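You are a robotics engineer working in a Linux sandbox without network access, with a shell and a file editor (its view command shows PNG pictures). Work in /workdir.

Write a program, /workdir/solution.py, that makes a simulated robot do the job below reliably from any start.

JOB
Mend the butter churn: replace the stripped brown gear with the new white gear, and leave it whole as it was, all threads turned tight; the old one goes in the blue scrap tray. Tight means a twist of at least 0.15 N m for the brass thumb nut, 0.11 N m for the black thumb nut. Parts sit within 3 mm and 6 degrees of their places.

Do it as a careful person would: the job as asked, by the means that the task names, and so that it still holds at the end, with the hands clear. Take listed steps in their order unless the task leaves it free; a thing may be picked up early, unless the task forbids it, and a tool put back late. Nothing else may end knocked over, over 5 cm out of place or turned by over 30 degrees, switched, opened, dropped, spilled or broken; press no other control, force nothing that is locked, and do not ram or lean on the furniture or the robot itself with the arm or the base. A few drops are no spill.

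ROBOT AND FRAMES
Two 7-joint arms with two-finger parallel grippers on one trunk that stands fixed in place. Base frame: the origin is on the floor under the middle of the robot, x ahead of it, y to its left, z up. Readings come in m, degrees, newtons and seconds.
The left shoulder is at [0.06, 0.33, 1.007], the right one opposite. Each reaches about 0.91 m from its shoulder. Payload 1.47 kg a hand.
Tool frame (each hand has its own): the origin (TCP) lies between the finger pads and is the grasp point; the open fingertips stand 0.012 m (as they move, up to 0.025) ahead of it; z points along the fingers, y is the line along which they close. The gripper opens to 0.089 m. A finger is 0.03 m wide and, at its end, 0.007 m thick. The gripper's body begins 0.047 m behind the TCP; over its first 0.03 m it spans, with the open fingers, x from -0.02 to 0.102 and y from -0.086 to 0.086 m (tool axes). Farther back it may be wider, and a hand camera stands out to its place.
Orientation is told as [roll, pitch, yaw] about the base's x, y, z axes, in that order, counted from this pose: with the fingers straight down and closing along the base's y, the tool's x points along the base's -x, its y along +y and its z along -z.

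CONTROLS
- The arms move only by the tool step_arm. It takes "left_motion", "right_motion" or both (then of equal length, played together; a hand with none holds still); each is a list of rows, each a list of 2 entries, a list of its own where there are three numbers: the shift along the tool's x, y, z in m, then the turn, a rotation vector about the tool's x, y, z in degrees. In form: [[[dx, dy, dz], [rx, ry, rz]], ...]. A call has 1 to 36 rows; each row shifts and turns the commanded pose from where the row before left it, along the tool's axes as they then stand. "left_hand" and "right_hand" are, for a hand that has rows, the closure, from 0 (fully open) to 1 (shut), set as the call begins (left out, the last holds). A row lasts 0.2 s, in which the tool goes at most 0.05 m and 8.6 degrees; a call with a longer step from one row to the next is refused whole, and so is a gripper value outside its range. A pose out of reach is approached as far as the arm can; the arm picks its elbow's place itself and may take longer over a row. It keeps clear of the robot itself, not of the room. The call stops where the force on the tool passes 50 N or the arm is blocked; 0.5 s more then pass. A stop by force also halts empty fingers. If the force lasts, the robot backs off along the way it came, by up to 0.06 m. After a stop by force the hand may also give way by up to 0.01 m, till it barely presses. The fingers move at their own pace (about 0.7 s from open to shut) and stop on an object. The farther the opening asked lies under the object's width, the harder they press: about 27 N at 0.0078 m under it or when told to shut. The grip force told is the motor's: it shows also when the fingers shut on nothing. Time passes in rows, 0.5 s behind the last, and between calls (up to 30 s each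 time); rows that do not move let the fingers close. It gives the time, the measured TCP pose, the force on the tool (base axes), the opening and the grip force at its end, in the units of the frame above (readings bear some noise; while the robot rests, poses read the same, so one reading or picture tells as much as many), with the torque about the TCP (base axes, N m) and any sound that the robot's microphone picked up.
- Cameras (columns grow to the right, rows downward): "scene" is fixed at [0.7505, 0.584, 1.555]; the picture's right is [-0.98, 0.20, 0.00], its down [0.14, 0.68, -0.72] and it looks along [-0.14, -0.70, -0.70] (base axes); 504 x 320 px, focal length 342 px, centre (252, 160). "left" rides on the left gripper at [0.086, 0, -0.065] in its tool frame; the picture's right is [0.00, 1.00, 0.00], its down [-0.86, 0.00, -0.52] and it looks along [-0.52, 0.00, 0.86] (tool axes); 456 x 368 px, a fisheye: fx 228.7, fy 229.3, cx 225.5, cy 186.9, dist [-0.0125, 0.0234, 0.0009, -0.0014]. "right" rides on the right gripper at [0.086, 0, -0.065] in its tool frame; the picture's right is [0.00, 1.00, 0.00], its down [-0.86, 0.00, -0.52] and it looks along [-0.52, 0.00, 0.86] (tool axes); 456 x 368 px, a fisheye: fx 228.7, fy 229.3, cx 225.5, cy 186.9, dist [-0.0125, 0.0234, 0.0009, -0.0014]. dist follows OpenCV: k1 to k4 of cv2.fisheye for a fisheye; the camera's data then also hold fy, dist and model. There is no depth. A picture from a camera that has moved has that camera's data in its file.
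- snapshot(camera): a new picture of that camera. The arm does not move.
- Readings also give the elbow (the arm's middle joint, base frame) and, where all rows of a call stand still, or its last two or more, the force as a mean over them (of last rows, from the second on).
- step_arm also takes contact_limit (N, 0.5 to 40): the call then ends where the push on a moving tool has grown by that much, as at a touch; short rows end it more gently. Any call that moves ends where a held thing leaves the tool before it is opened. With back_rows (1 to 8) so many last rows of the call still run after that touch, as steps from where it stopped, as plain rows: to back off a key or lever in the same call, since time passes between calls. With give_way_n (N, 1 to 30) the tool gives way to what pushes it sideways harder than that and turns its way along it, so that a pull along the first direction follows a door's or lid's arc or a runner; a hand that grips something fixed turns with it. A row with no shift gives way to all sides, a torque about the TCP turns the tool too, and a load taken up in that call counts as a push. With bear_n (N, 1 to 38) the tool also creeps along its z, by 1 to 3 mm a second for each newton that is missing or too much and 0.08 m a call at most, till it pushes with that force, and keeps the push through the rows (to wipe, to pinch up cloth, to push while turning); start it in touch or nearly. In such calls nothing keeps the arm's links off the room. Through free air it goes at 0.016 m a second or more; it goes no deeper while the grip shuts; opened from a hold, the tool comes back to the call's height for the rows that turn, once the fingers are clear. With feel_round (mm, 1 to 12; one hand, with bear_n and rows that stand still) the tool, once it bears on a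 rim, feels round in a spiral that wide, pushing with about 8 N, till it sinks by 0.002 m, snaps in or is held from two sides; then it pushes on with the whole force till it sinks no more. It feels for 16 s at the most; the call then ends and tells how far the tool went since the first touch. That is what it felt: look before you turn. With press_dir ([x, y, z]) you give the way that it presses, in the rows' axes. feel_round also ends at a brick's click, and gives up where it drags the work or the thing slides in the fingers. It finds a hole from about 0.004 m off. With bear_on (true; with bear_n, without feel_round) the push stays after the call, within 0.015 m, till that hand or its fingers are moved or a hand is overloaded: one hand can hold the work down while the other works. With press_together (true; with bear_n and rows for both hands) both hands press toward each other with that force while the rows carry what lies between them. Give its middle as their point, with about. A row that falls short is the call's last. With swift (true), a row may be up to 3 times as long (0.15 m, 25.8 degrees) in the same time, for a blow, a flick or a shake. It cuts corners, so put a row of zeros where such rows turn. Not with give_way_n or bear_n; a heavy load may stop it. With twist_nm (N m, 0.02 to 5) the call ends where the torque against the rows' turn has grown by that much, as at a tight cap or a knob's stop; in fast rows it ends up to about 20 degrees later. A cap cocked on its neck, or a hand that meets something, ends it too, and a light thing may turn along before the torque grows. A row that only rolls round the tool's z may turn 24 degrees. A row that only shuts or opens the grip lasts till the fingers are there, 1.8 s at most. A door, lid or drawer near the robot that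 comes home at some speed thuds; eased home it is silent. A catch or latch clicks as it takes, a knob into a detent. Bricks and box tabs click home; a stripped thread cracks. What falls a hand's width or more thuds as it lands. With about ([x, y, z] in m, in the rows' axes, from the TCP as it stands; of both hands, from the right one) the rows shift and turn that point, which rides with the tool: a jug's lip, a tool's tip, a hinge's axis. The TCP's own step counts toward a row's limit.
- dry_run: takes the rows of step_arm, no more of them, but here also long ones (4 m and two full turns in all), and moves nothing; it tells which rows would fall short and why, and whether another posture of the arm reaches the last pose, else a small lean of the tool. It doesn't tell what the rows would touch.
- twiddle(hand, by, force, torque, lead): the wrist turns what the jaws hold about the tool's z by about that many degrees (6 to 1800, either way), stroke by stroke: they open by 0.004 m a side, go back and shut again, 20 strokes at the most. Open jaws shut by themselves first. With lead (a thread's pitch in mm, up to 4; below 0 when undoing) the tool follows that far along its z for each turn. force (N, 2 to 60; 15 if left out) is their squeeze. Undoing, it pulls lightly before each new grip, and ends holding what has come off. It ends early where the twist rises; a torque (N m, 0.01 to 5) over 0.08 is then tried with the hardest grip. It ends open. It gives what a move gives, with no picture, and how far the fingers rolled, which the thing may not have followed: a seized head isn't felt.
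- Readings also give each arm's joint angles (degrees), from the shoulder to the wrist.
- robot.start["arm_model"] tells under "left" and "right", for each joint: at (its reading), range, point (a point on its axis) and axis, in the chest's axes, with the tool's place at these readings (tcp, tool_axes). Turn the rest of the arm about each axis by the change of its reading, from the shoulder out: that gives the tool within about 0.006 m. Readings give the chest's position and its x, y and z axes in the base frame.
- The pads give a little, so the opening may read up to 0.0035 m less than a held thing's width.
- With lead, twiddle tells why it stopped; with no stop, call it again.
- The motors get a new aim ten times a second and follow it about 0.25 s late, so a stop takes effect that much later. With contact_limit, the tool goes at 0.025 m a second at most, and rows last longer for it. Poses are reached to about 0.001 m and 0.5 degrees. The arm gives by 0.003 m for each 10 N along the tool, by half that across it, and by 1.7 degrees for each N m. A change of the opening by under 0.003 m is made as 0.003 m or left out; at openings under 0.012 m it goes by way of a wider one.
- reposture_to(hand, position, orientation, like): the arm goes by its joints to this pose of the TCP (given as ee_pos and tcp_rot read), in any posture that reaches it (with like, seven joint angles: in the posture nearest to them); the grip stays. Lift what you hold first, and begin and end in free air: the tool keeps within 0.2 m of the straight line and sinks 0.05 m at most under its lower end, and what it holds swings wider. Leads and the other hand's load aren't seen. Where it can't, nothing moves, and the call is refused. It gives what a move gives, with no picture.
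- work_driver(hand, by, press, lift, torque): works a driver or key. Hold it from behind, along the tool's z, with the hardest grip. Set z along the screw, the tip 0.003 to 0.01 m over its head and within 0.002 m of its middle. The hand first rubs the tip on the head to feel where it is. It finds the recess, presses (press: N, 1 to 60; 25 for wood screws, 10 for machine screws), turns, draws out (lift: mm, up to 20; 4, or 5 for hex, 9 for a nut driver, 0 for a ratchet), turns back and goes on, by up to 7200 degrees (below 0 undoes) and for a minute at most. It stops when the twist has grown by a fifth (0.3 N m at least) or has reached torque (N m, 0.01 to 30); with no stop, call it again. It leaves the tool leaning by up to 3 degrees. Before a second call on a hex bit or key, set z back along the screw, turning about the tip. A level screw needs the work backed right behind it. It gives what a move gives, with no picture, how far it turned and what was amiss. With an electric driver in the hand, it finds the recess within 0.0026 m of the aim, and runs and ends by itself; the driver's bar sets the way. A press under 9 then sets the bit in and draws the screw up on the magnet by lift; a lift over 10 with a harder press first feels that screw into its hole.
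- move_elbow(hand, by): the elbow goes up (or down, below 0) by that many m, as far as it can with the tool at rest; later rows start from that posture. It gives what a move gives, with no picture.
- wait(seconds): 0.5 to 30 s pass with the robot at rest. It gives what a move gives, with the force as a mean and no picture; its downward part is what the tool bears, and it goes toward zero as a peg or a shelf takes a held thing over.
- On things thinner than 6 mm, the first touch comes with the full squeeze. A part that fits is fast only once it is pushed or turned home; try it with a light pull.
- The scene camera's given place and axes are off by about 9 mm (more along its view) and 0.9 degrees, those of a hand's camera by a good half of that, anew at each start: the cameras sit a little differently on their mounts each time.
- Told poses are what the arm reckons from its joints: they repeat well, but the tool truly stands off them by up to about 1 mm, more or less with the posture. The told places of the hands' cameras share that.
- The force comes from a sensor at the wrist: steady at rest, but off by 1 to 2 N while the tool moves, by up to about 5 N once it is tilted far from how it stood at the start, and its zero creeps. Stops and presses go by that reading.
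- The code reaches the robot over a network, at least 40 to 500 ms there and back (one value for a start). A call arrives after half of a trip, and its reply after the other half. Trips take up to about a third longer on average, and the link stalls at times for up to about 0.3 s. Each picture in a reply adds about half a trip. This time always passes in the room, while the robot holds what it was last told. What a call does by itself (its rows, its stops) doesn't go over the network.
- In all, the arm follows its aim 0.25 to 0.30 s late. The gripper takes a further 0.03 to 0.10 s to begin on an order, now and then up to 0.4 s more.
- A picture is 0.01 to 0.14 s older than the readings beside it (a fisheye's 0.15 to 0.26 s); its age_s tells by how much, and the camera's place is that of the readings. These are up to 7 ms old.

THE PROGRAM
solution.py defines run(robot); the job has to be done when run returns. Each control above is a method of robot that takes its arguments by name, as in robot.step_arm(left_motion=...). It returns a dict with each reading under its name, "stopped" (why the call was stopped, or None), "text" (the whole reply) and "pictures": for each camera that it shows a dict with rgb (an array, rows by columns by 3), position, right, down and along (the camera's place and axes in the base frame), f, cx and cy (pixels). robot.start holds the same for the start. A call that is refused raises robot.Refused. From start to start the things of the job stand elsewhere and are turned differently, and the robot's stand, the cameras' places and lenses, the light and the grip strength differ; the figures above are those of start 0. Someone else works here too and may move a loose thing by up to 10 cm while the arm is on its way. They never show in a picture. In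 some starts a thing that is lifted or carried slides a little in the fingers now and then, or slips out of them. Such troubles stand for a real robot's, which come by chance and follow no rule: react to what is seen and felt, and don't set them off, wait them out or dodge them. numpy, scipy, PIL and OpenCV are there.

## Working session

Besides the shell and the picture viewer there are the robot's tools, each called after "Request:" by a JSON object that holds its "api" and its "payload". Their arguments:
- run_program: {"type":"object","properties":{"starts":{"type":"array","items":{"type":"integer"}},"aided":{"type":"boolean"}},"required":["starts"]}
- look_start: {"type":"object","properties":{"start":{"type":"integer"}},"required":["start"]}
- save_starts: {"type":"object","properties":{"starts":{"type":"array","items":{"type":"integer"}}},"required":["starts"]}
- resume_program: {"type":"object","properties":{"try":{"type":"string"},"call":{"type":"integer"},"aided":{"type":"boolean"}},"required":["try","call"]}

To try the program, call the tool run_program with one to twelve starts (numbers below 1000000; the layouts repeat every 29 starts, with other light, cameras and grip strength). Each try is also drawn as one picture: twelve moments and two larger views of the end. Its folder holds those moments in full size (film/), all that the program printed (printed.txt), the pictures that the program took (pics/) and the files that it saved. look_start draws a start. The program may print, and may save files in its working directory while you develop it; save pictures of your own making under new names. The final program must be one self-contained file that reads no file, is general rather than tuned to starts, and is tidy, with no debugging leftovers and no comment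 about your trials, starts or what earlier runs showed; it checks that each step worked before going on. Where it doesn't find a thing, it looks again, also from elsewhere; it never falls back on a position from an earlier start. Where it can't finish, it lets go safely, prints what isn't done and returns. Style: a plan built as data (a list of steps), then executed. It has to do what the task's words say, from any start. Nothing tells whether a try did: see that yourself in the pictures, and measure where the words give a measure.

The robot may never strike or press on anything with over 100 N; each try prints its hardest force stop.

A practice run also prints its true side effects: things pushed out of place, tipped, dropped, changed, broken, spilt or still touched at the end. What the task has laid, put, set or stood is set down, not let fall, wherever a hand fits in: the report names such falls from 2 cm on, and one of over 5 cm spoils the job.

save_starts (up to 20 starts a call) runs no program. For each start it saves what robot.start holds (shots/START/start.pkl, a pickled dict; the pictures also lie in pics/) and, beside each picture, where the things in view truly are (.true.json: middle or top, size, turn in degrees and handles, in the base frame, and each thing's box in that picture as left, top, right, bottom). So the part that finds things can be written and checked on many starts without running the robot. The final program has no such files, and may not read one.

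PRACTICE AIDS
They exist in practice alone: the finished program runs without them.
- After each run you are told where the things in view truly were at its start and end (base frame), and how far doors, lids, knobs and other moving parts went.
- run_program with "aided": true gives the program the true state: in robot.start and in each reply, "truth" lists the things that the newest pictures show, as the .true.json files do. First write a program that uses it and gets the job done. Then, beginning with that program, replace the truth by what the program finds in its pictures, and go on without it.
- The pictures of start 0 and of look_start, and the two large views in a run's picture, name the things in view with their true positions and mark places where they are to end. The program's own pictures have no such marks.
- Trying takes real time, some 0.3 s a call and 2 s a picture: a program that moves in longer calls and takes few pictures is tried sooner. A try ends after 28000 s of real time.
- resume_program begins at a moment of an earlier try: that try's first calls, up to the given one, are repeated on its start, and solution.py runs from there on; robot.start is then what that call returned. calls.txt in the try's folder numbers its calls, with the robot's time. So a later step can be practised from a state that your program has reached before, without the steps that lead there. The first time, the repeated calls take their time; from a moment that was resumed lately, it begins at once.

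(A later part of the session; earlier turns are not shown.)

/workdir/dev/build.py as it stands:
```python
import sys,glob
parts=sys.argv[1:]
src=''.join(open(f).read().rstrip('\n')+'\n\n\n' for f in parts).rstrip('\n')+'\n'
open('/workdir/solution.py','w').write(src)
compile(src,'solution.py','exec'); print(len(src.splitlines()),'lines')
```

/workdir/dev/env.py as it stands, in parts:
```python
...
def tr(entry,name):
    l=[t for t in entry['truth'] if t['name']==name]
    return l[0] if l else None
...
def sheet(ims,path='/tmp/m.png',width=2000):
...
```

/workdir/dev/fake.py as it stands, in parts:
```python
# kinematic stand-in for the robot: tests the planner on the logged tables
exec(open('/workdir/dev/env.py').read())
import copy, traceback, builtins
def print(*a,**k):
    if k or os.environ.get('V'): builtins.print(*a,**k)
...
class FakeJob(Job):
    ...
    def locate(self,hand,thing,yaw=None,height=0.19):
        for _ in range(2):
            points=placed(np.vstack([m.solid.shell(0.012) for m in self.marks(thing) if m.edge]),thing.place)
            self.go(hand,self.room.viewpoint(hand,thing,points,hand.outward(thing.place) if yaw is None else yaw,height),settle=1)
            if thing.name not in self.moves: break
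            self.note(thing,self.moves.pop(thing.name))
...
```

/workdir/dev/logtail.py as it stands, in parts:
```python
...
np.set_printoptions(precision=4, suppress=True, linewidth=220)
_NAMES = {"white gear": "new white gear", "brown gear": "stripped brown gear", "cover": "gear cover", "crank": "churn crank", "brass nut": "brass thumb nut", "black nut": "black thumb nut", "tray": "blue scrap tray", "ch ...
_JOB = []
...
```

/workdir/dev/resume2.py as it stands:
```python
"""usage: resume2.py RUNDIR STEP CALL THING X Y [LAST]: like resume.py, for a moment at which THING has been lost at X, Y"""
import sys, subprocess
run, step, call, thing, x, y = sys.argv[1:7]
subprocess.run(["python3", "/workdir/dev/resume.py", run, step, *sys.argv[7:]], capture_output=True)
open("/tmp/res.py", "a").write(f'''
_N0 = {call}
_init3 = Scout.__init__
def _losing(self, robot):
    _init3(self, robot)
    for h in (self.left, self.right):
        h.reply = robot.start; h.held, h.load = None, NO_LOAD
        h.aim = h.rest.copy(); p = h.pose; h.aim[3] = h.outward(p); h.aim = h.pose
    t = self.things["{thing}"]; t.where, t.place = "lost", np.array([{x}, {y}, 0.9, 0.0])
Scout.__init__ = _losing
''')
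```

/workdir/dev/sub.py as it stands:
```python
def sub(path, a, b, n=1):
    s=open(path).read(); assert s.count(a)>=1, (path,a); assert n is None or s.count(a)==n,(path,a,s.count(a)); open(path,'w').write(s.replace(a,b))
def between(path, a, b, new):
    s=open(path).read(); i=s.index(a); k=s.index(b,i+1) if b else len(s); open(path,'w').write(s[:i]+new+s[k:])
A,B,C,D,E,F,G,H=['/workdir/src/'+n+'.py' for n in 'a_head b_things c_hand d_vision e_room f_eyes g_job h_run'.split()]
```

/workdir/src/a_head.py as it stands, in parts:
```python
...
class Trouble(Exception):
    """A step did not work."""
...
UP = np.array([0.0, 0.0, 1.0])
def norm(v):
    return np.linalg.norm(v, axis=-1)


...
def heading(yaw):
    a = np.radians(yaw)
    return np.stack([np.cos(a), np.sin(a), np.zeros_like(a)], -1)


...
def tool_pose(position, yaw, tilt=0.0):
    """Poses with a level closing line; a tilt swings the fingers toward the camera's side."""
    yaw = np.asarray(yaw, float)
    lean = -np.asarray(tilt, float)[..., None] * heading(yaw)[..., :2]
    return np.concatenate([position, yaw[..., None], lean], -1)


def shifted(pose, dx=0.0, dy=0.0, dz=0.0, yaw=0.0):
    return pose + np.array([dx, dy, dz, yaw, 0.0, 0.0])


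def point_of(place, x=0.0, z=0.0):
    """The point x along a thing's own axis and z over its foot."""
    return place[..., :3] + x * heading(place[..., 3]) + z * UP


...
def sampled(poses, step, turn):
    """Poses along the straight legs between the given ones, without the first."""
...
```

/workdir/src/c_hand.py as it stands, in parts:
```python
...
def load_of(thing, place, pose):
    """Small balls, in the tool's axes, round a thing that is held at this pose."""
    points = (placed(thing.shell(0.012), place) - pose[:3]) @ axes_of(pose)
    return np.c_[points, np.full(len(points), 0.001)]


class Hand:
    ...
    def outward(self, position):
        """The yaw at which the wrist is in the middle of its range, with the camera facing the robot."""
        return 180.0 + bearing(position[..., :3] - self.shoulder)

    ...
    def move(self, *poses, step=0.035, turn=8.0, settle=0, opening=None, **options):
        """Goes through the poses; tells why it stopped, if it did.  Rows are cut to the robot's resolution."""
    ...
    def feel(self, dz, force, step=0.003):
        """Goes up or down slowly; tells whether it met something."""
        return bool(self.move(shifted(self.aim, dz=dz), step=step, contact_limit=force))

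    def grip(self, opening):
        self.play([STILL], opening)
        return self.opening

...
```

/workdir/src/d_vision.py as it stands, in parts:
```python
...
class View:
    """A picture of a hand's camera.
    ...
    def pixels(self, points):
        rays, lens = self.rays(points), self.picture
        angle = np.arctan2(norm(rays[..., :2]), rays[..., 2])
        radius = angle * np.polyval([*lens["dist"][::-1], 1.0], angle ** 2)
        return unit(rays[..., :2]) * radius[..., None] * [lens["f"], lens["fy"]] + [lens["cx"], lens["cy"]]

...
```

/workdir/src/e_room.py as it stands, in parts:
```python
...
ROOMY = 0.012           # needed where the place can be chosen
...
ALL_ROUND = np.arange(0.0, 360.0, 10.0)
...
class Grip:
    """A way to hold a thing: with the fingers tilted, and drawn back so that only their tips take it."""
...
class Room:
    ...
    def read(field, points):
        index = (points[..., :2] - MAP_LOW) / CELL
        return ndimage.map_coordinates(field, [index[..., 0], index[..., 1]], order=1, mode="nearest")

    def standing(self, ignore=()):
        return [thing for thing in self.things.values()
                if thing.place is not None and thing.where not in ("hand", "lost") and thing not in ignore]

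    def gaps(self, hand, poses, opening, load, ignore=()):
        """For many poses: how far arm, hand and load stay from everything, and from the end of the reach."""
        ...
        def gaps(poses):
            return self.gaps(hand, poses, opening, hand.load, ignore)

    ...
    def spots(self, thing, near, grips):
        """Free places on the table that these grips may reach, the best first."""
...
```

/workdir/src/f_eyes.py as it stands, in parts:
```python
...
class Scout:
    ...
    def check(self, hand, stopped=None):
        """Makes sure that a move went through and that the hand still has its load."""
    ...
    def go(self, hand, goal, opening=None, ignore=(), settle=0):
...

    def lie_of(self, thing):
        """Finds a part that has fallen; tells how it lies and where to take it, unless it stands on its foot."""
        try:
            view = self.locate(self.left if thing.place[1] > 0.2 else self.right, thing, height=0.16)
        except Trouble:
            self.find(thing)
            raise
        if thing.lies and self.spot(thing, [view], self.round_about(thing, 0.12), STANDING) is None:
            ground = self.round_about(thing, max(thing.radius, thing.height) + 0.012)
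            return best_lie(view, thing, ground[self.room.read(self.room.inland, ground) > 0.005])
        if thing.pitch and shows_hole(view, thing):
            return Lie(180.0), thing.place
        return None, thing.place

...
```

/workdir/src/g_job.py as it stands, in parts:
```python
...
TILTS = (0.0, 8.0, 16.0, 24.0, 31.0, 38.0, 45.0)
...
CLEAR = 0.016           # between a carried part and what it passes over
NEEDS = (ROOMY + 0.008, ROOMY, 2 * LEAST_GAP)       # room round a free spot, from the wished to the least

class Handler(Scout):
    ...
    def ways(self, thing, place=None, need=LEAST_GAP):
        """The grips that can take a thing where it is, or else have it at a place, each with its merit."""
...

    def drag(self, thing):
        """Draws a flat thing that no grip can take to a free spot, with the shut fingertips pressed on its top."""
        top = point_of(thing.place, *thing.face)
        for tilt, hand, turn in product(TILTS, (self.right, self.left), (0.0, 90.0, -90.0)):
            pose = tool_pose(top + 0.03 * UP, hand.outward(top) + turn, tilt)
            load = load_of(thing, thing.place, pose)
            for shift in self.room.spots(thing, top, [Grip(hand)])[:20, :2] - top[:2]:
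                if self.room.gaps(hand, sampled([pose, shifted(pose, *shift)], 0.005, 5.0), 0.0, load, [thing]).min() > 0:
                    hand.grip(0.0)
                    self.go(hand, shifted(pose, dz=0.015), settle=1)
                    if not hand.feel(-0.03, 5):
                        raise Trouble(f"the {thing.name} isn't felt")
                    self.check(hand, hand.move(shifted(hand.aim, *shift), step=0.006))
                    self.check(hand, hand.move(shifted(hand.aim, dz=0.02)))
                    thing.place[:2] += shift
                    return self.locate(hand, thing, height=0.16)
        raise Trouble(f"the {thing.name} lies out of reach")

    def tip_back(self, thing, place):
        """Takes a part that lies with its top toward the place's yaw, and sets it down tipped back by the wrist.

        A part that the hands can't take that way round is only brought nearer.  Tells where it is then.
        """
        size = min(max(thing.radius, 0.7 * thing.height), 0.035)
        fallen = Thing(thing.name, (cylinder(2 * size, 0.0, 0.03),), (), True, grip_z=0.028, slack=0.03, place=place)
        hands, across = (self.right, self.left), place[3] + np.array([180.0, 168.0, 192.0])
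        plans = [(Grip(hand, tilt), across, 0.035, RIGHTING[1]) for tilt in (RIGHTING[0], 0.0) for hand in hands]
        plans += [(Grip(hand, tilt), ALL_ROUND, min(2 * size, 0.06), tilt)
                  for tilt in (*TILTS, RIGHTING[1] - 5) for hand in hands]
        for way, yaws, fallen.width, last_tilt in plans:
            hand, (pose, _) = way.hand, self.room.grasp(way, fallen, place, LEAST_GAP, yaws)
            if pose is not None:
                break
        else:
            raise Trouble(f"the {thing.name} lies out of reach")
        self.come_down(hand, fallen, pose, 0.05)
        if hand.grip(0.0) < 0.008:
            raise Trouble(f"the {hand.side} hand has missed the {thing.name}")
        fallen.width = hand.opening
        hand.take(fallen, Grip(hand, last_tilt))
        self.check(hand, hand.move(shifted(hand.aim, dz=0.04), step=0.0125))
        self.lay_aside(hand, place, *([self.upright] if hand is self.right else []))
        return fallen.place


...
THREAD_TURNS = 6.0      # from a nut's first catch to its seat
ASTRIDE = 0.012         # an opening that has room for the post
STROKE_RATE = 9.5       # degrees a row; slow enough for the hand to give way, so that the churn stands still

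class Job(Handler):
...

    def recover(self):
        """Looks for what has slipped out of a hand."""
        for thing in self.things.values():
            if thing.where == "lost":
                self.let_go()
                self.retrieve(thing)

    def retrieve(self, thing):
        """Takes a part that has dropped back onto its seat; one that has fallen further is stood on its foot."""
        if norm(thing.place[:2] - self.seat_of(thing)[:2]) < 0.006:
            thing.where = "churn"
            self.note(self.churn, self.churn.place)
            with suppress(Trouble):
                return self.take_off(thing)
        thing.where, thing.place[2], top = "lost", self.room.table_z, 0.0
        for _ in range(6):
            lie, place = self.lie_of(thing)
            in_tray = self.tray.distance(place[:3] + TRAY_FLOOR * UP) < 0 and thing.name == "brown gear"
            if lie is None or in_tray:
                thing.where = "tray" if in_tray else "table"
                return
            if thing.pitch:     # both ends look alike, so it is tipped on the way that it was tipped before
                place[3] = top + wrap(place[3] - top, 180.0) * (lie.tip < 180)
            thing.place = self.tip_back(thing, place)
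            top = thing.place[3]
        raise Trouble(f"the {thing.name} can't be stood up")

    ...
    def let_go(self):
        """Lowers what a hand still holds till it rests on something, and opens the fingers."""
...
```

View /workdir/runs/049_start131/film.png

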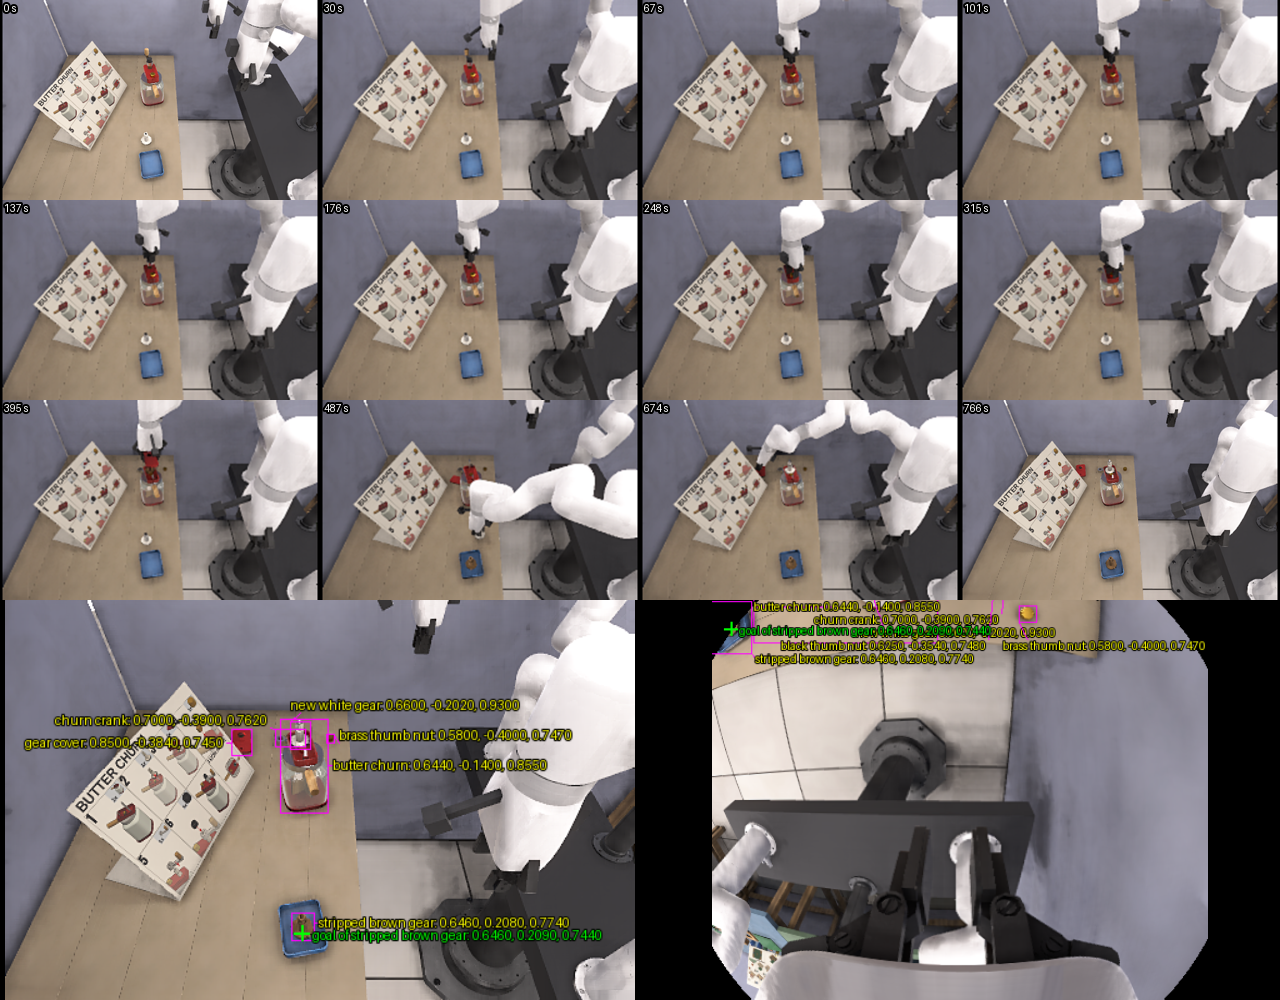

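```bash
cd /workdir && cat > /tmp/cv.py <<'EOF'
exec(open('/workdir/dev/env.py').read())
ims=[]
def crop(e,name='gear cover'):
    t=tr(e,name); v=View(e['pic'],e['mount']); c=v.pixels(np.array(t['centre'])).astype(int)
    im=e['pic']['rgb'][max(c[1]-90,0):c[1]+90,max(c[0]-90,0):c[0]+90,::-1]
    im=cv2.resize(np.ascontiguousarray(im),None,fx=2.5,fy=2.5,interpolation=cv2.INTER_CUBIC); cv2.putText(im,str(t.get('tilt')),(5,20),0,0.7,(255,255,255),2); return im
L=pickle.load(open('runs/049_start131/log.pkl','rb'))['log']; ims+=[crop(L[0]),crop(L[1])]; print(tr(L[0],'gear cover'))
L=pickle.load(open('runs/048_start131/log.pkl','rb'))['log']; ims+=[crop(L[26]),crop(L[27])]; print(tr(L[26],'gear cover'))
sheet(ims,width=1800)
# how often did a fallen cover end upside down?
import re
for d in sorted(glob.glob('runs/0[2-9]*_start*/trace.txt')):
    t=open(d).read(); n=t.count('the cover has slipped')
    if n: print(d,n,sorted(set(re.findall(r'\[gearc \[[^\]]*\] -?\d+ (\d+)\]',t)),key=int)[-2:])
EOF
python3 /tmp/cv.py
```

```text
{'name': 'gear cover', 'centre': [0.851, -0.38, 0.745], 'size': [0.108, 0.058, 0.01], 'yaw': -83.0, 'tilt': 180, 'foot_top_z': [0.74, 0.75]}
{'name': 'gear cover', 'centre': [0.729, -0.295, 0.745], 'size': [0.108, 0.058, 0.01], 'yaw': 159.0, 'tilt': 0, 'foot_top_z': [0.74, 0.75]}
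runs/028_start60/trace.txt 1 ['0']
runs/028_start62/trace.txt 1 ['0']
runs/029_start63/trace.txt 2 ['0']
runs/033_start77/trace.txt 1 ['0']
runs/033_start80/trace.txt 2 ['0']
runs/048_start131/trace.txt 2 ['0', '180']
```

View /tmp/m.png

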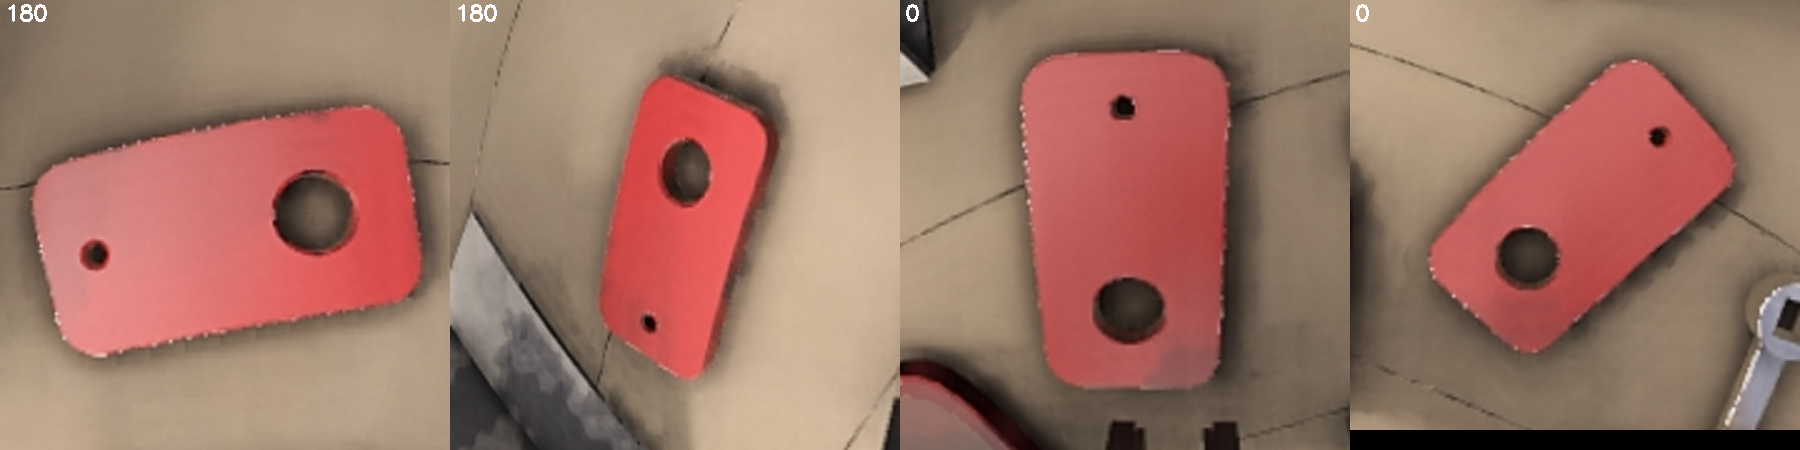

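```bash
cd /workdir && python3 - <<'EOF'
exec(open('dev/sub.py').read())
between(G,'    def drag(self','    def tip_back(self','''    def drag(self, thing):
        """Draws a flat thing that no grip can take to a free spot, with the fingertips pressed on its top."""
        top = point_of(thing.place, *thing.face)
        for tilt, hand, turn in product(TILTS, (self.right, self.left), (0.0, 90.0, -90.0)):
            pose = tool_pose(top + 0.03 * UP, hand.outward(top) + turn, tilt)
            load = load_of(thing, thing.place, pose)
            for shift in self.room.spots(thing, top, [Grip(hand)])[:20, :2] - top[:2]:
                track = sampled([pose, shifted(pose, *shift)], 0.005, 5.0)
                if self.room.gaps(hand, track, ASTRIDE, load, [thing]).min() > 0:
                    return self.press_and_slide(hand, thing, pose, shift)
        raise Trouble(f"the {thing.name} lies out of reach")

    def press_and_slide(self, hand, thing, pose, shift):
        hand.grip(ASTRIDE)
        self.go(hand, shifted(pose, dz=0.015), settle=1)
        if not hand.feel(-0.03, 3):
            raise Trouble(f"the {thing.name} isn't felt")
        start = shifted(hand.aim, dz=-0.002)
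        self.check(hand, hand.move(start, shifted(start, *shift), shifted(start, *shift, dz=0.02), step=0.006))
        thing.place[:2] += shift
        self.locate(hand, thing, height=0.16)

''')
sub(G,'''ASTRIDE = 0.012         # an opening that has room for the post
''','')
sub(G,'''NEEDS = (''','''ASTRIDE = 0.012         # an opening for touching, which has room for the post
NEEDS = (''')
EOF
python3 dev/resume2.py 048_start131 10 261 cover 0.85 -0.38 10 && python3 dev/build.py src/*.py dev/logtail.py /tmp/res.py
```

```text
1773 lines
```

Request:
{"api": "resume_program", "payload": {"try": "048_start131", "call": 261, "aided": true}}

```text
start 131: the program ran to its end; ended at 694 s after 26 calls; force stops 0; side effects: none; picture: runs/050_start131/film.png
truly, at the start (base frame, m): butter churn middle [0.645, -0.14, 0.855], turned -76.0 degrees; new white gear middle [0.671, 0.094, 0.77], turned -156.0 degrees; gear cover middle [0.654, -0.179, 0.917], turned -76.0 degrees; churn crank middle [0.668, -0.233, 0.963], turned -76.0 degrees; brass thumb nut middle [0.645, -0.142, 0.929], turned -76.0 degrees; black thumb nut middle [0.66, -0.203, 0.969], turned -76.0 degrees; stripped brown gear middle [0.66, -0.203, 0.93], turned -76.0 degrees; churn scrap top [0.646, 0.209, 0.744], turned -79.0 degrees
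truly, at the end (base frame, m): butter churn middle [0.644, -0.14, 0.855], turned -76.0 degrees; new white gear middle [0.66, -0.202, 0.93], turned -135.0 degrees; gear cover middle [0.698, -0.409, 0.745], turned -46.0 degrees; churn crank middle [0.708, -0.358, 0.762], turned 137.0 degrees; brass thumb nut middle [0.58, -0.4, 0.747], turned 138.0 degrees; black thumb nut middle [0.625, -0.354, 0.748], turned 127.0 degrees; stripped brown gear middle [0.646, 0.208, 0.774], turned -36.0 degrees; churn scrap top [0.646, 0.209, 0.744], turned -79.0 degrees
Trouble at 'fit the cover': the cover has slipped out of the right hand
Trouble at 'fit the cover': the cover lies out of reach
Trouble at 'fit the cover': the cover lies out of reach
Trouble at 'fit the cover': the cover lies out of reach
Trouble at 'fit the cover': the cover lies out of reach
Trouble at 'fit the cover': the cover lies out of reach
Not done: fit the cover
```

```bash
cd /workdir && grep -v "elbow" runs/050_start131/trace.txt | sed -E 's/ +/ /g; s/\[buttec.*(\[gearc[^]]*\][^]]*\]).*(\[churnc[^]]*\][^]]*\]).*/\1 \2/' | cut -c1-200 | head -56; cat > /tmp/cv.py <<'EOF'
exec(open('/workdir/dev/env.py').read())
L=pickle.load(open('runs/050_start131/log.pkl','rb'))['log']
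sheet([np.ascontiguousarray(e['pic']['rgb'][...,::-1]) for e in L[:8]],width=1850)
EOF
python3 /tmp/cv.py
```

```text
#262 t617 r locate>go>move 5r {} p[ 0.7794 -0.3756 0.8239] r[ 0.1 11.9 176.4] F[-0.4 0. 0.7] T[ 0.01 -0.03 0. ] w0.0848 j3 4.6 
#263 snap 0 retrieve>lie_of>locate>snap [gearc [0.851 -0.38 0.745] -83 180] [churnc [0.7 -0.39 0.762] -169 0]
 search 0.94 [ 0.85 -0.38 0.7405 277.5 ]
 fit 1.0 [ 0.8506 -0.3799 0.7405 277.8225] 
 note cover [ 0.8506 -0.3799 0.7405 277.8225]
== step 10 install ('cover',)
#264 t622 r drag>press_and_slide>grip 1r {'right_hand': 0.8648648648648649} p[ 0.7794 -0.3754 0.824 ] r[ 0.1 11.9 176.4] F[-0.4 0. 0.6] T[ 0. -0.02 0. ] w0.0124 j3 4.6 
#265 t624 r press_and_slide>go>move 6r {} p[ 0.8489 -0.3686 0.7951] r[ 0.3 30.6 177.1] F[-1.7 -0.2 0.6] T[ 0.02 -0.16 0.03] w0.0124 j3 3.2 
#266 t626 r press_and_slide>feel>move 11r {'contact_limit': 3} p[ 0.8493 -0.3685 0.7799] r[ 0.2 30.7 177.1] F[-1.4 -0.3 1.3] T[ 0.03 -0.13 0.03] w0.0124 j3 3.0 stopped in row 8 (right hand): the force
#267 t632 r drag>press_and_slide>move 29r {} p[ 0.7449 -0.4601 0.7975] r[ 0.1 30.9 177.1] F[-1.8 -0.3 0.6] T[ 0.03 -0.17 0.04] w0.0124 j3 10.4 
 rooms [ 0.0677 0.0619 0.0487 0.0278 -0.0038 -0.0363 -0.053 -0.0596 -0.0708] [-20.9 42. 10.4 100.2 -6. 7.9 -6.5]
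#269 t638 r locate>go>move 12r {} p[ 0.7247 -0.419 0.829 ] r[ -8.8 8.4 122.6] F[-0.4 0. 0.6] T[-0.01 -0.03 0. ] w0.0124 j3 -29.5 
#270 snap 1 drag>press_and_slide>locate>snap [gearc [0.772 -0.443 0.745] -22 180] [churnc [0.7 -0.39 0.762] -169 0]
 search 0.93 [ 0.7725 -0.4429 0.7405 337.5 ]
 fit 1.0 [ 0.7715 -0.4413 0.7405 338.085 ] 
 note cover [ 0.7715 -0.4413 0.7405 338.085 ]
#271 t640 r locate>go>move 7r {} p[ 0.7149 -0.4069 0.8801] r[ 0.2 0.2 148.5] F[0.3 0. 0.4] T[ 0. 0.06 -0.01] w0.0124 j3 -25.4 
#272 snap 2 drag>press_and_slide>locate>snap [gearc [0.772 -0.443 0.745] -22 180] [churnc [0.7 -0.39 0.762] -169 0]
 search 0.94 [ 0.7715 -0.4433 0.7405 337.5 ]
 fit 1.0 [ 0.7719 -0.442 0.7405 338.2118] 
 note cover [ 0.7719 -0.442 0.7405 338.2118]
#273 t643 r locate>go>move 5r {} p[ 0.7259 -0.42 0.825 ] r[ -2.4 11.5 158.1] F[-0.4 0.1 0.5] T[-0.01 -0.02 0. ] w0.0124 j3 -24.4 
#274 snap 3 hand_on>pick>locate>snap [gearc [0.772 -0.443 0.745] -22 180] [churnc [0.7 -0.39 0.762] -169 0]
 search 0.92 [ 0.7719 -0.444 0.7405 337.5 ]
 fit 1.0 [ 0.7713 -0.4424 0.7405 338.355 ] 
 note cover [ 0.7713 -0.4424 0.7405 338.355 ]
#275 t646 r come_down>go>move 5r {'right_hand': 0.05405405405405406} p[ 0.7617 -0.438 0.7907] r[ 0. 23.8 158.6] F[-1. 0.2 0.6] T[-0.02 -0.07 0.01] w0.084 j3 -24.0 
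#276 t648 r pick>come_down>move 6r {'contact_limit': 5} p[ 0.7716 -0.4425 0.7686] r[ 0. 23.9 158.1] F[-1. 0.1 0.7] T[ 0.01 -0.07 0.02] w0.084 j3 -23.0 
#277 t650 r pick>seize>grip 1r {'right_hand': 1.0} p[ 0.7714 -0.4428 0.7686] r[ 0. 24. 158.1] F[-0.6 0.1 0.9] T[-0.02 -0.03 0.03] w0.058 j3 -23.0 
#278 t651 r hand_on>pick>move 3r {} p[ 0.771 -0.4422 0.7932] r[ 0.1 23.9 158.2] F[-1.1 0. -1. ] T[ 0. -0.09 0.02] w0.058 j3 -24.2 
#279 t659 r put>go>move 29r {} p[ 0.6835 -0.4293 0.9302] r[ 0. 24. 158.1] F[-1. 0.1 0.7] T[-0.01 -0.08 0.02] w0.0 j3 -35.5 stopped in row 6 (right hand): the held thing left the tool; the comma
#280 t660 r go>check>grip 1r {'right_hand': 0.05405405405405406} p[ 0.6835 -0.4293 0.9299] r[ 0. 23.9 158.2] F[-0.9 0.2 0.6] T[-0.03 -0.06 0. ] w0.0836 j3 -35.5 
#281 t662 r check>feel>move 7r {'contact_limit': 5} p[ 0.6836 -0.4289 0.9604] r[ 0. 23.9 158.2] F[-0.9 0.1 0.5] T[-0.01 -0.07 0.01] w0.0836 j3 -36.8 
Trouble at 'fit the cover': the cover has slipped out of the right hand
#282 t665 r locate>go>move 8r {} p[ 0.6129 -0.4179 0.8236] r[ 0. 11.8 171. ] F[-0.4 0.2 0.6] T[-0.02 -0.03 0. ] w0.0836 j3 -25.8 
#283 snap 4 retrieve>lie_of>locate>snap [gearc [0.698 -0.409 0.745] -46 180] [churnc [0.708 -0.358 0.762] 137 0]
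 search 0.66 [ 0.6973 -0.4092 0.7405 135. ]
 fit 0.99 [ 0.6976 -0.4083 0.7405 134.328 ] 
 note cover [ 0.6976 -0.4083 0.7405 134.328 ]
#284 t667 r locate>go>move 4r {} p[ 0.6273 -0.3996 0.8242] r[ -0.1 12.1 173. ] F[-0.5 -0.2 0.5] T[ 0.05 -0.04 0. ] w0.0836 j3 -24.5 
#285 snap 5 retrieve>lie_of>locate>snap [gearc [0.698 -0.409 0.745] -46 180] [churnc [0.708 -0.358 0.762] 137 0]
 search 0.68 [ 0.6976 -0.4083 0.7405 135. ]
 fit 1.0 [ 0.6976 -0.4084 0.7405 134.5137] 
 note cover [ 0.6976 -0.4084 0.7405 134.5137]
== step 10 install ('cover',)
Trouble at 'fit the cover': the cover lies out of reach
== step 10 install ('cover',)
Trouble at 'fit the cover': the cover lies out of reach
== step 10 install ('cover',)
Trouble at 'fit the cover': the cover lies out of reach
== step 10 install ('cover',)
Trouble at 'fit the cover': the cover lies out of reach
== step 10 install ('cover',)
Trouble at 'fit the cover': the cover lies out of reach
#286 t690 l clear_hands>go>move 3r {} p[0.3903 0.28 1.1265] r[ 0.3 -0.1 180. ] F[ 0.1 -0.1 -0.3] T[ 0.01 -0.01 0. ] w0.0473 j3 -5.5 
#287 t694 r clear_hands>go>move 14r {} p[ 0.3899 -0.2798 1.127 ] r[ 0. 0.1 -179.9] F[0.5 0. 0.2] T[ 0. 0.08 -0.01] w0.0836 j3 -16.1 
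```

View /tmp/m.png

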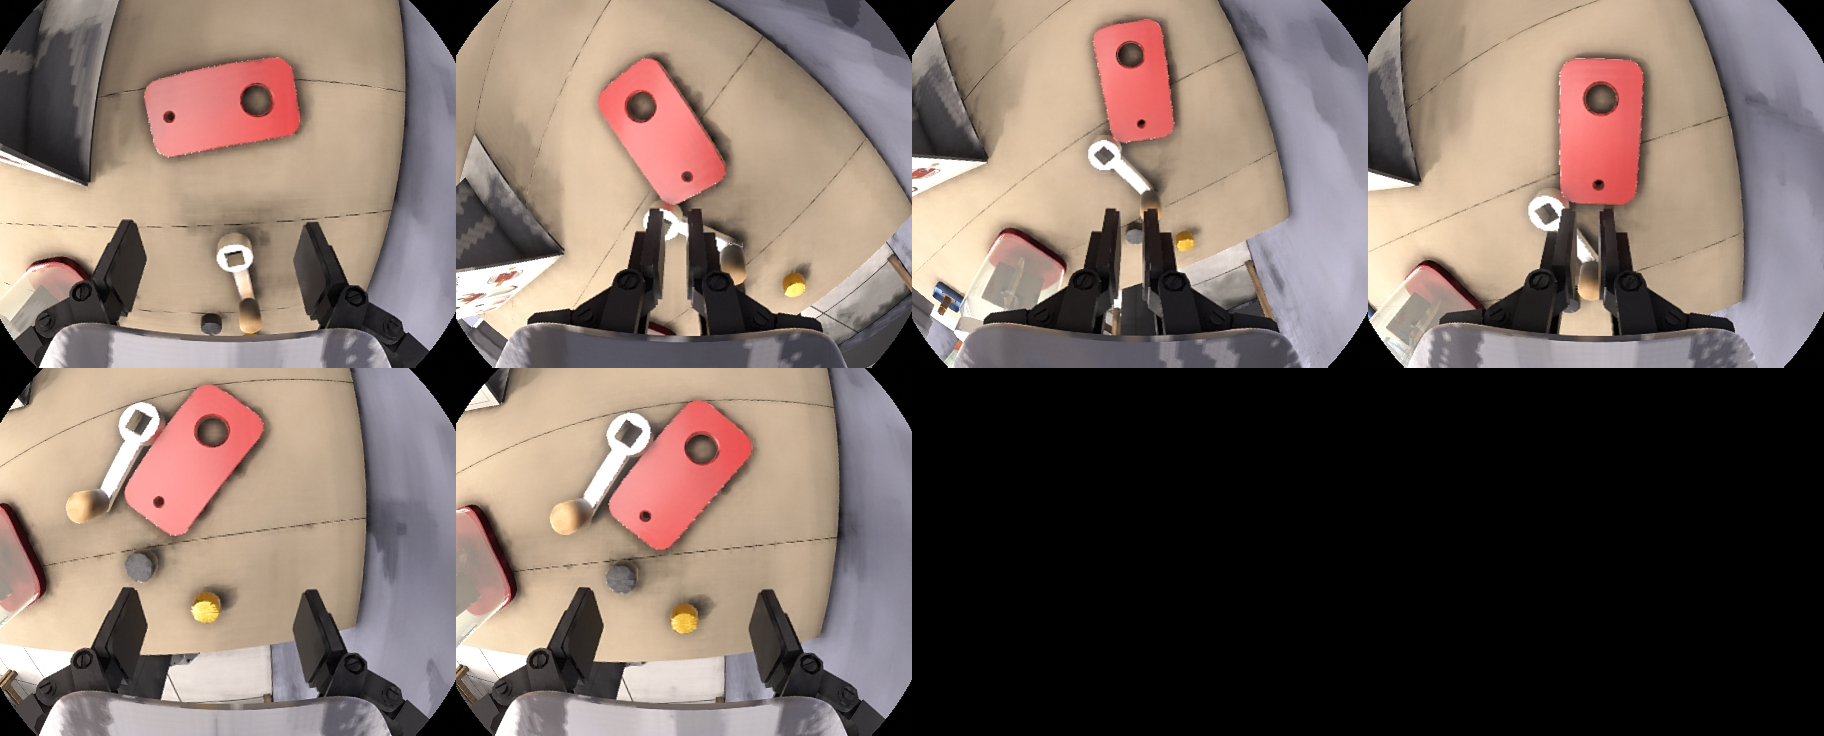

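```bash
cd /workdir && python3 - <<'EOF'
exec(open('dev/sub.py').read())
between(G,'    def drag(self','    def press_and_slide(self','''    def drag(self, thing):
        """Slides a flat thing that no grip can take as little as will do, with the fingertips pressed on its top."""
        start, top = thing.place, point_of(thing.place, z=thing.face[1])
        for length, way in product((0.035, 0.06, 0.09, 0.13), heading(ALL_ROUND[::2])[:, :2]):
            thing.place = start + [*length * way, 0.0, 0.0]
            helps = self.room.read(self.room.inland, thing.place[None])[0] > 0.04 and self.ways(thing, need=ROOMY)
            thing.place = start
            for tilt, hand, turn in product(TILTS, (self.right, self.left), (0.0, 90.0, -90.0)) if helps else ():
                pose = tool_pose(top + 0.03 * UP, hand.outward(top) + turn, tilt)
                track = sampled([pose, shifted(pose, *length * way)], 0.008, 5.0)
                if self.room.gaps(hand, track, ASTRIDE, load_of(thing, start, pose), [thing]).min() > 0:
                    return self.press_and_slide(hand, thing, pose, length * way)
        raise Trouble(f"the {thing.name} lies out of reach")

''')
between(G,'    def recover(self','    def retrieve(self','''    def recover(self):
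        """Looks for what has slipped out of a hand, and at the parts that it may have hit."""
        for thing in self.things.values():
            if thing.where == "lost":
                self.let_go()
                self.retrieve(thing)
                for other in self.room.standing([thing, self.churn]):
                    if thing.where == other.where == "table" and norm(other.place[:2] - thing.place[:2]) < 0.12:
                        self.locate(self.hand_near(other), other, height=0.16)

''')
sub(F,'self.locate(self.left if thing.place[1] > 0.2 else self.right, thing, height=0.16)','self.locate(self.hand_near(thing), thing, height=0.16)')
sub(F,'''    def lie_of(self''','''    def hand_near(self, thing):
        return self.left if thing.place[1] > 0.2 else self.right

    def lie_of(self''')
EOF
python3 dev/resume2.py 048_start131 10 281 cover 0.68 -0.43 13 && python3 dev/build.py src/*.py dev/logtail.py /tmp/res.py
```

```text
1781 lines
```

Request:
{"api": "resume_program", "payload": {"try": "050_start131", "call": 281, "aided": true}}

```text
start 131: the program ran to its end; ended at 1154 s after 196 calls; force stops 0; side effects: none; picture: runs/051_start131/film.png
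truly, at the start (base frame, m): butter churn middle [0.645, -0.14, 0.855], turned -76.0 degrees; new white gear middle [0.671, 0.094, 0.77], turned -156.0 degrees; gear cover middle [0.654, -0.179, 0.917], turned -76.0 degrees; churn crank middle [0.668, -0.233, 0.963], turned -76.0 degrees; brass thumb nut middle [0.645, -0.142, 0.929], turned -76.0 degrees; black thumb nut middle [0.66, -0.203, 0.969], turned -76.0 degrees; stripped brown gear middle [0.66, -0.203, 0.93], turned -76.0 degrees; churn scrap top [0.646, 0.209, 0.744], turned -79.0 degrees
truly, at the end (base frame, m): butter churn middle [0.645, -0.14, 0.855], turned -78.0 degrees; new white gear middle [0.659, -0.203, 0.93], turned -168.0 degrees; gear cover middle [0.653, -0.178, 0.917], turned -77.0 degrees; churn crank middle [0.666, -0.234, 0.963], turned -78.0 degrees; brass thumb nut middle [0.646, -0.142, 0.929], turned -169.0 degrees; black thumb nut middle [0.659, -0.203, 0.969], turned 21.0 degrees; stripped brown gear middle [0.646, 0.208, 0.774], turned -36.0 degrees; churn scrap top [0.646, 0.209, 0.744], turned -79.0 degrees; butter churn leaflet middle [0.948, -0.084, 0.873], turned -106.0 degrees
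The churn is mended.
```

```bash
cd /workdir && grep -v "elbow" runs/051_start131/trace.txt | sed -E 's/ +/ /g; s/\[buttec.*(\[gearc[^]]*\][^]]*\]).*(\[churnc[^]]*\][^]]*\]).*/\1 \2/' | grep -vE "search|fit " | cut -c1-160 | head -48; python3 dev/build.py src/*.py dev/logtail.py
```

```text
#282 t672 r locate>go>move 19r {} p[ 0.6117 -0.4193 0.8242] r[ -0.2 12.1 171.1] F[-0.5 0. 0.6] T[ 0.01 -0.04 0. ] w0.0836 j3 -31.9 
#283 snap 0 retrieve>lie_of>locate>snap [gearc [0.598 0.06 0.745] 24 180] [churnc [0.7 -0.39 0.762] -169 0]
#284 t676 r overview>go>move 13r {} p[ 0.5708 -0.3297 1.147 ] r[ -0.1 30.1 -179.7] F[-1.5 -0.3 0.6] T[ 0.02 -0.13 0.02] w0.0836 j3 -30.4 
#285 snap 1 locate>find>overview>snap [gearc [0.598 0.06 0.745] 24 180] [churnc [0.7 -0.39 0.762] -169 0]
#286 t679 r overview>go>move 10r {} p[ 0.5714 -0.1096 1.1463] r[ 0. 30. 179.9] F[-1.8 -0.2 0.6] T[ 0.02 -0.18 0.02] w0.0836 j3 -11.9 
#287 snap 2 locate>find>overview>snap [gearc [0.598 0.06 0.745] 24 180] [churnc [0.7 -0.39 0.762] -169 0]
 note cover [ 0.595 0.06 0.7405 22.5 ]
#288 t683 r locate>go>move 13r {} p[0.5379 0.0178 0.8234] r[ -0.1 12. -144.1] F[-0.3 -0.2 0.5] T[ 0.02 -0.03 0. ] w0.0836 j3 -5.0 
#289 snap 3 retrieve>lie_of>locate>snap [gearc [0.598 0.06 0.745] 24 180] [churnc [0.7 -0.39 0.762] -169 0]
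 note cover [ 0.598 0.0599 0.7405 24.3619]
== step 10 install ('cover',)
#290 t687 r locate>go>move 14r {} p[ 0.6722 -0.2419 1.0291] r[ 0. 0. -75.1] F[0.4 0. 0.3] T[ 0. 0.07 -0.01] w0.0836 j3 -3.2 
#291 snap 4 attempt>install>locate>snap [gearc [0.598 0.06 0.745] 24 180] [churnc [0.7 -0.39 0.762] -169 0]
 note churn [ 0.6525 -0.1719 0.7405 284.5855]
#292 t691 r locate>go>move 15r {} p[0.5379 0.0324 0.8801] r[ 0. -0.1 -155.5] F[0.3 0. 0.4] T[-0.01 0.06 -0.01] w0.0836 j3 -7.9 
#293 snap 5 install>pick>locate>snap [gearc [0.598 0.06 0.745] 24 180] [churnc [0.7 -0.39 0.762] -169 0]
 note cover [ 0.5978 0.0603 0.7405 24.3513]
#294 t694 r come_down>go>move 7r {'right_hand': 0.05405405405405406} p[0.598 0.0604 0.7889] r[ 0. -0.1 -155.4] F[0.2 0. 0.5] T[ 0.01 0.04 -0.01] w0.0836 j3 -6.4
#295 t696 r pick>come_down>move 6r {'contact_limit': 5} p[0.5978 0.0606 0.7635] r[ 0. -0.1 -155.4] F[ 0.3 -0.1 0.4] T[ 0.02 0.07 -0.01] w0.0836 j3 -6.1 
#296 t698 r pick>seize>grip 1r {'right_hand': 1.0} p[0.5979 0.0603 0.7636] r[ 0.1 -0.1 -155.4] F[-0.1 -0.3 0.6] T[-0.06 0.12 -0.01] w0.058 j3 -6.2 
#297 t699 r install>pick>move 3r {} p[0.5984 0.0599 0.7882] r[ 0.1 -0.1 -155.4] F[ 0.2 0.2 -1.5] T[-0.04 0.03 0. ] w0.058 j3 -6.2 
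#298 t704 r insert>go>move 20r {} p[ 0.6542 -0.1781 1.0097] r[ -0.1 -0.1 104.9] F[ 0.4 0.1 -1.1] T[-0.02 0.07 0. ] w0.058 j3 -28.9 
#299 t709 r insert>feel>move 22r {'contact_limit': 9} p[ 0.655 -0.1776 0.9358] r[ 0. -0.1 105. ] F[ 0.1 -0.3 0.5] T[0.01 0.11 0. ] w0.058 j3 -27.7 stopped in ro
#300 t712 r attempt>install>comply 8r {'give_way_n': 1, 'bear_n': 6} p[ 0.6539 -0.1788 0.9356] r[ 0. -0.1 105. ] F[-0.4 -0.3 4.7] T[-0.03 0.22 -0.02] w0.058 j3 
 note churn [ 0.6522 -0.1724 0.7405 284.5855]
#301 t714 r install>release>grip 1r {'right_hand': 0.05405405405405406} p[ 0.6538 -0.1788 0.9356] r[ 0. -0.1 105. ] F[0.3 0. 0.4] T[ 0. 0.06 -0.01] w0.0836 j3 -
#302 t714 r install>release>move 1r {} p[ 0.6542 -0.1785 0.9562] r[ 0.3 0.2 104.5] F[ 0.6 -0.2 0. ] T[ 0.02 0.1 -0.01] w0.0836 j3 -27.9 
#303 t716 r feel_top>go>move 4r {} p[ 0.6509 -0.1674 0.9596] r[ 0.2 -0.3 105. ] F[ 0.5 -0.2 0.3] T[0.03 0.08 0. ] w0.0836 j3 -27.6 
#304 t718 r install>feel_top>grip 1r {'right_hand': 0.8648648648648649} p[ 0.6509 -0.1674 0.9595] r[ 0.2 -0.3 105. ] F[ 0.3 -0.2 0.4] T[0.03 0.06 0. ] w0.0124 j
#305 t720 r feel_top>feel>move 17r {'contact_limit': 2.5} p[ 0.6515 -0.1677 0.9475] r[ 0.2 -0.2 105. ] F[0.2 0. 1.1] T[-0.02 0.05 0. ] w0.0124 j3 -27.3 stopped 
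#306 t721 r install>feel_top>move 1r {} p[ 0.6506 -0.1677 0.9585] r[ -0.2 -0.1 104.5] F[0.2 0.1 0.3] T[-0.01 0.04 0. ] w0.0124 j3 -27.6 
above cover 0.1
== step 11 install ('brass nut',)
#307 t727 r locate>go>move 23r {} p[ 0.6234 -0.2374 1.0423] r[ 0.1 0.1 -117.2] F[0.3 0.1 0.4] T[-0.02 0.06 0. ] w0.0124 j3 -8.3 
#308 snap 6 attempt>install>locate>snap [gearc [0.654 -0.178 0.917] -75 180] [churnc [0.7 -0.39 0.762] -169 0]
 note churn [ 0.6524 -0.1718 0.7405 285.1616]
#309 t730 r locate>go>move 12r {} p[ 0.5073 -0.4073 0.8427] r[ -0.1 0. -159.6] F[0.4 0. 0.5] T[-0.01 0.07 -0.01] w0.0124 j3 -17.9 
#310 snap 7 install>pick>locate>snap [gearc [0.654 -0.178 0.917] -75 180] [churnc [0.7 -0.39 0.762] -169 0]
 note brass nut [ 0.5799 -0.3989 0.7405 0. ]
#311 t733 r come_down>go>move 6r {'right_hand': 0.4369369369369369} p[ 0.5803 -0.3983 0.7981] r[ -0.1 0.1 -159.8] F[0.3 0. 0.4] T[0. 0.05 0.01] w0.0503 j3 -18.2
#312 t735 r pick>come_down>move 7r {'contact_limit': 5} p[ 0.5798 -0.3988 0.7683] r[ 0. 0.1 -159.8] F[0.3 0. 0.5] T[ 0. 0.07 -0.01] w0.0503 j3 -16.8 
#313 t736 r pick>seize>grip 1r {'right_hand': 1.0} p[ 0.5797 -0.3988 0.7682] r[ -0.1 0.1 -160.2] F[0.3 0.3 0.5] T[-0.02 0.07 -0.01] w0.0236 j3 -16.9 
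#314 t738 r pick>centre>grip 1r {'right_hand': 0.5945945945945945} p[ 0.5797 -0.3988 0.7682] r[ -0.1 0.1 -160.2] F[0.4 0. 0.6] T[ 0. 0.08 -0.01] w0.036 j3 -16.9
#315 t739 r pick>centre>roll 4r {} p[ 0.5793 -0.3993 0.7682] r[ 0.1 0.1 -69.9] F[ 0.3 -0.1 0.6] T[ 0.01 0.05 -0.01] w0.036 j3 1.7 
#316 t740 r centre>seize>grip 1r {'right_hand': 1.0} p[ 0.5806 -0.3995 0.7685] r[ 0.2 0.1 -70. ] F[0.7 0. 1.3] T[-0.02 0.03 0. ] w0.0236 j3 1.6 
#317 t742 r install>pick>move 3r {} p[ 0.5802 -0.3988 0.7932] r[ 0.1 0.2 -70.1] F[ 0.2 -0.1 -0.2] T[ 0.03 0.05 -0.01] w0.0236 j3 1.9 
#318 t745 r insert>go>move 15r {} p[ 0.6443 -0.1418 0.9752] r[-0.1 -0.1 -7.1] F[0.2 0.1 0. ] T[-0.01 0.05 -0.01] w0.0236 j3 18.5 
#319 t749 r insert>feel>move 18r {'contact_limit': 3} p[ 0.6454 -0.1416 0.9554] r[-0.1 -0.1 -7.1] F[ 0.5 -0.2 0.8] T[-0.01 0.02 -0.01] w0.0236 j3 16.2 stopped i
1754 lines
```

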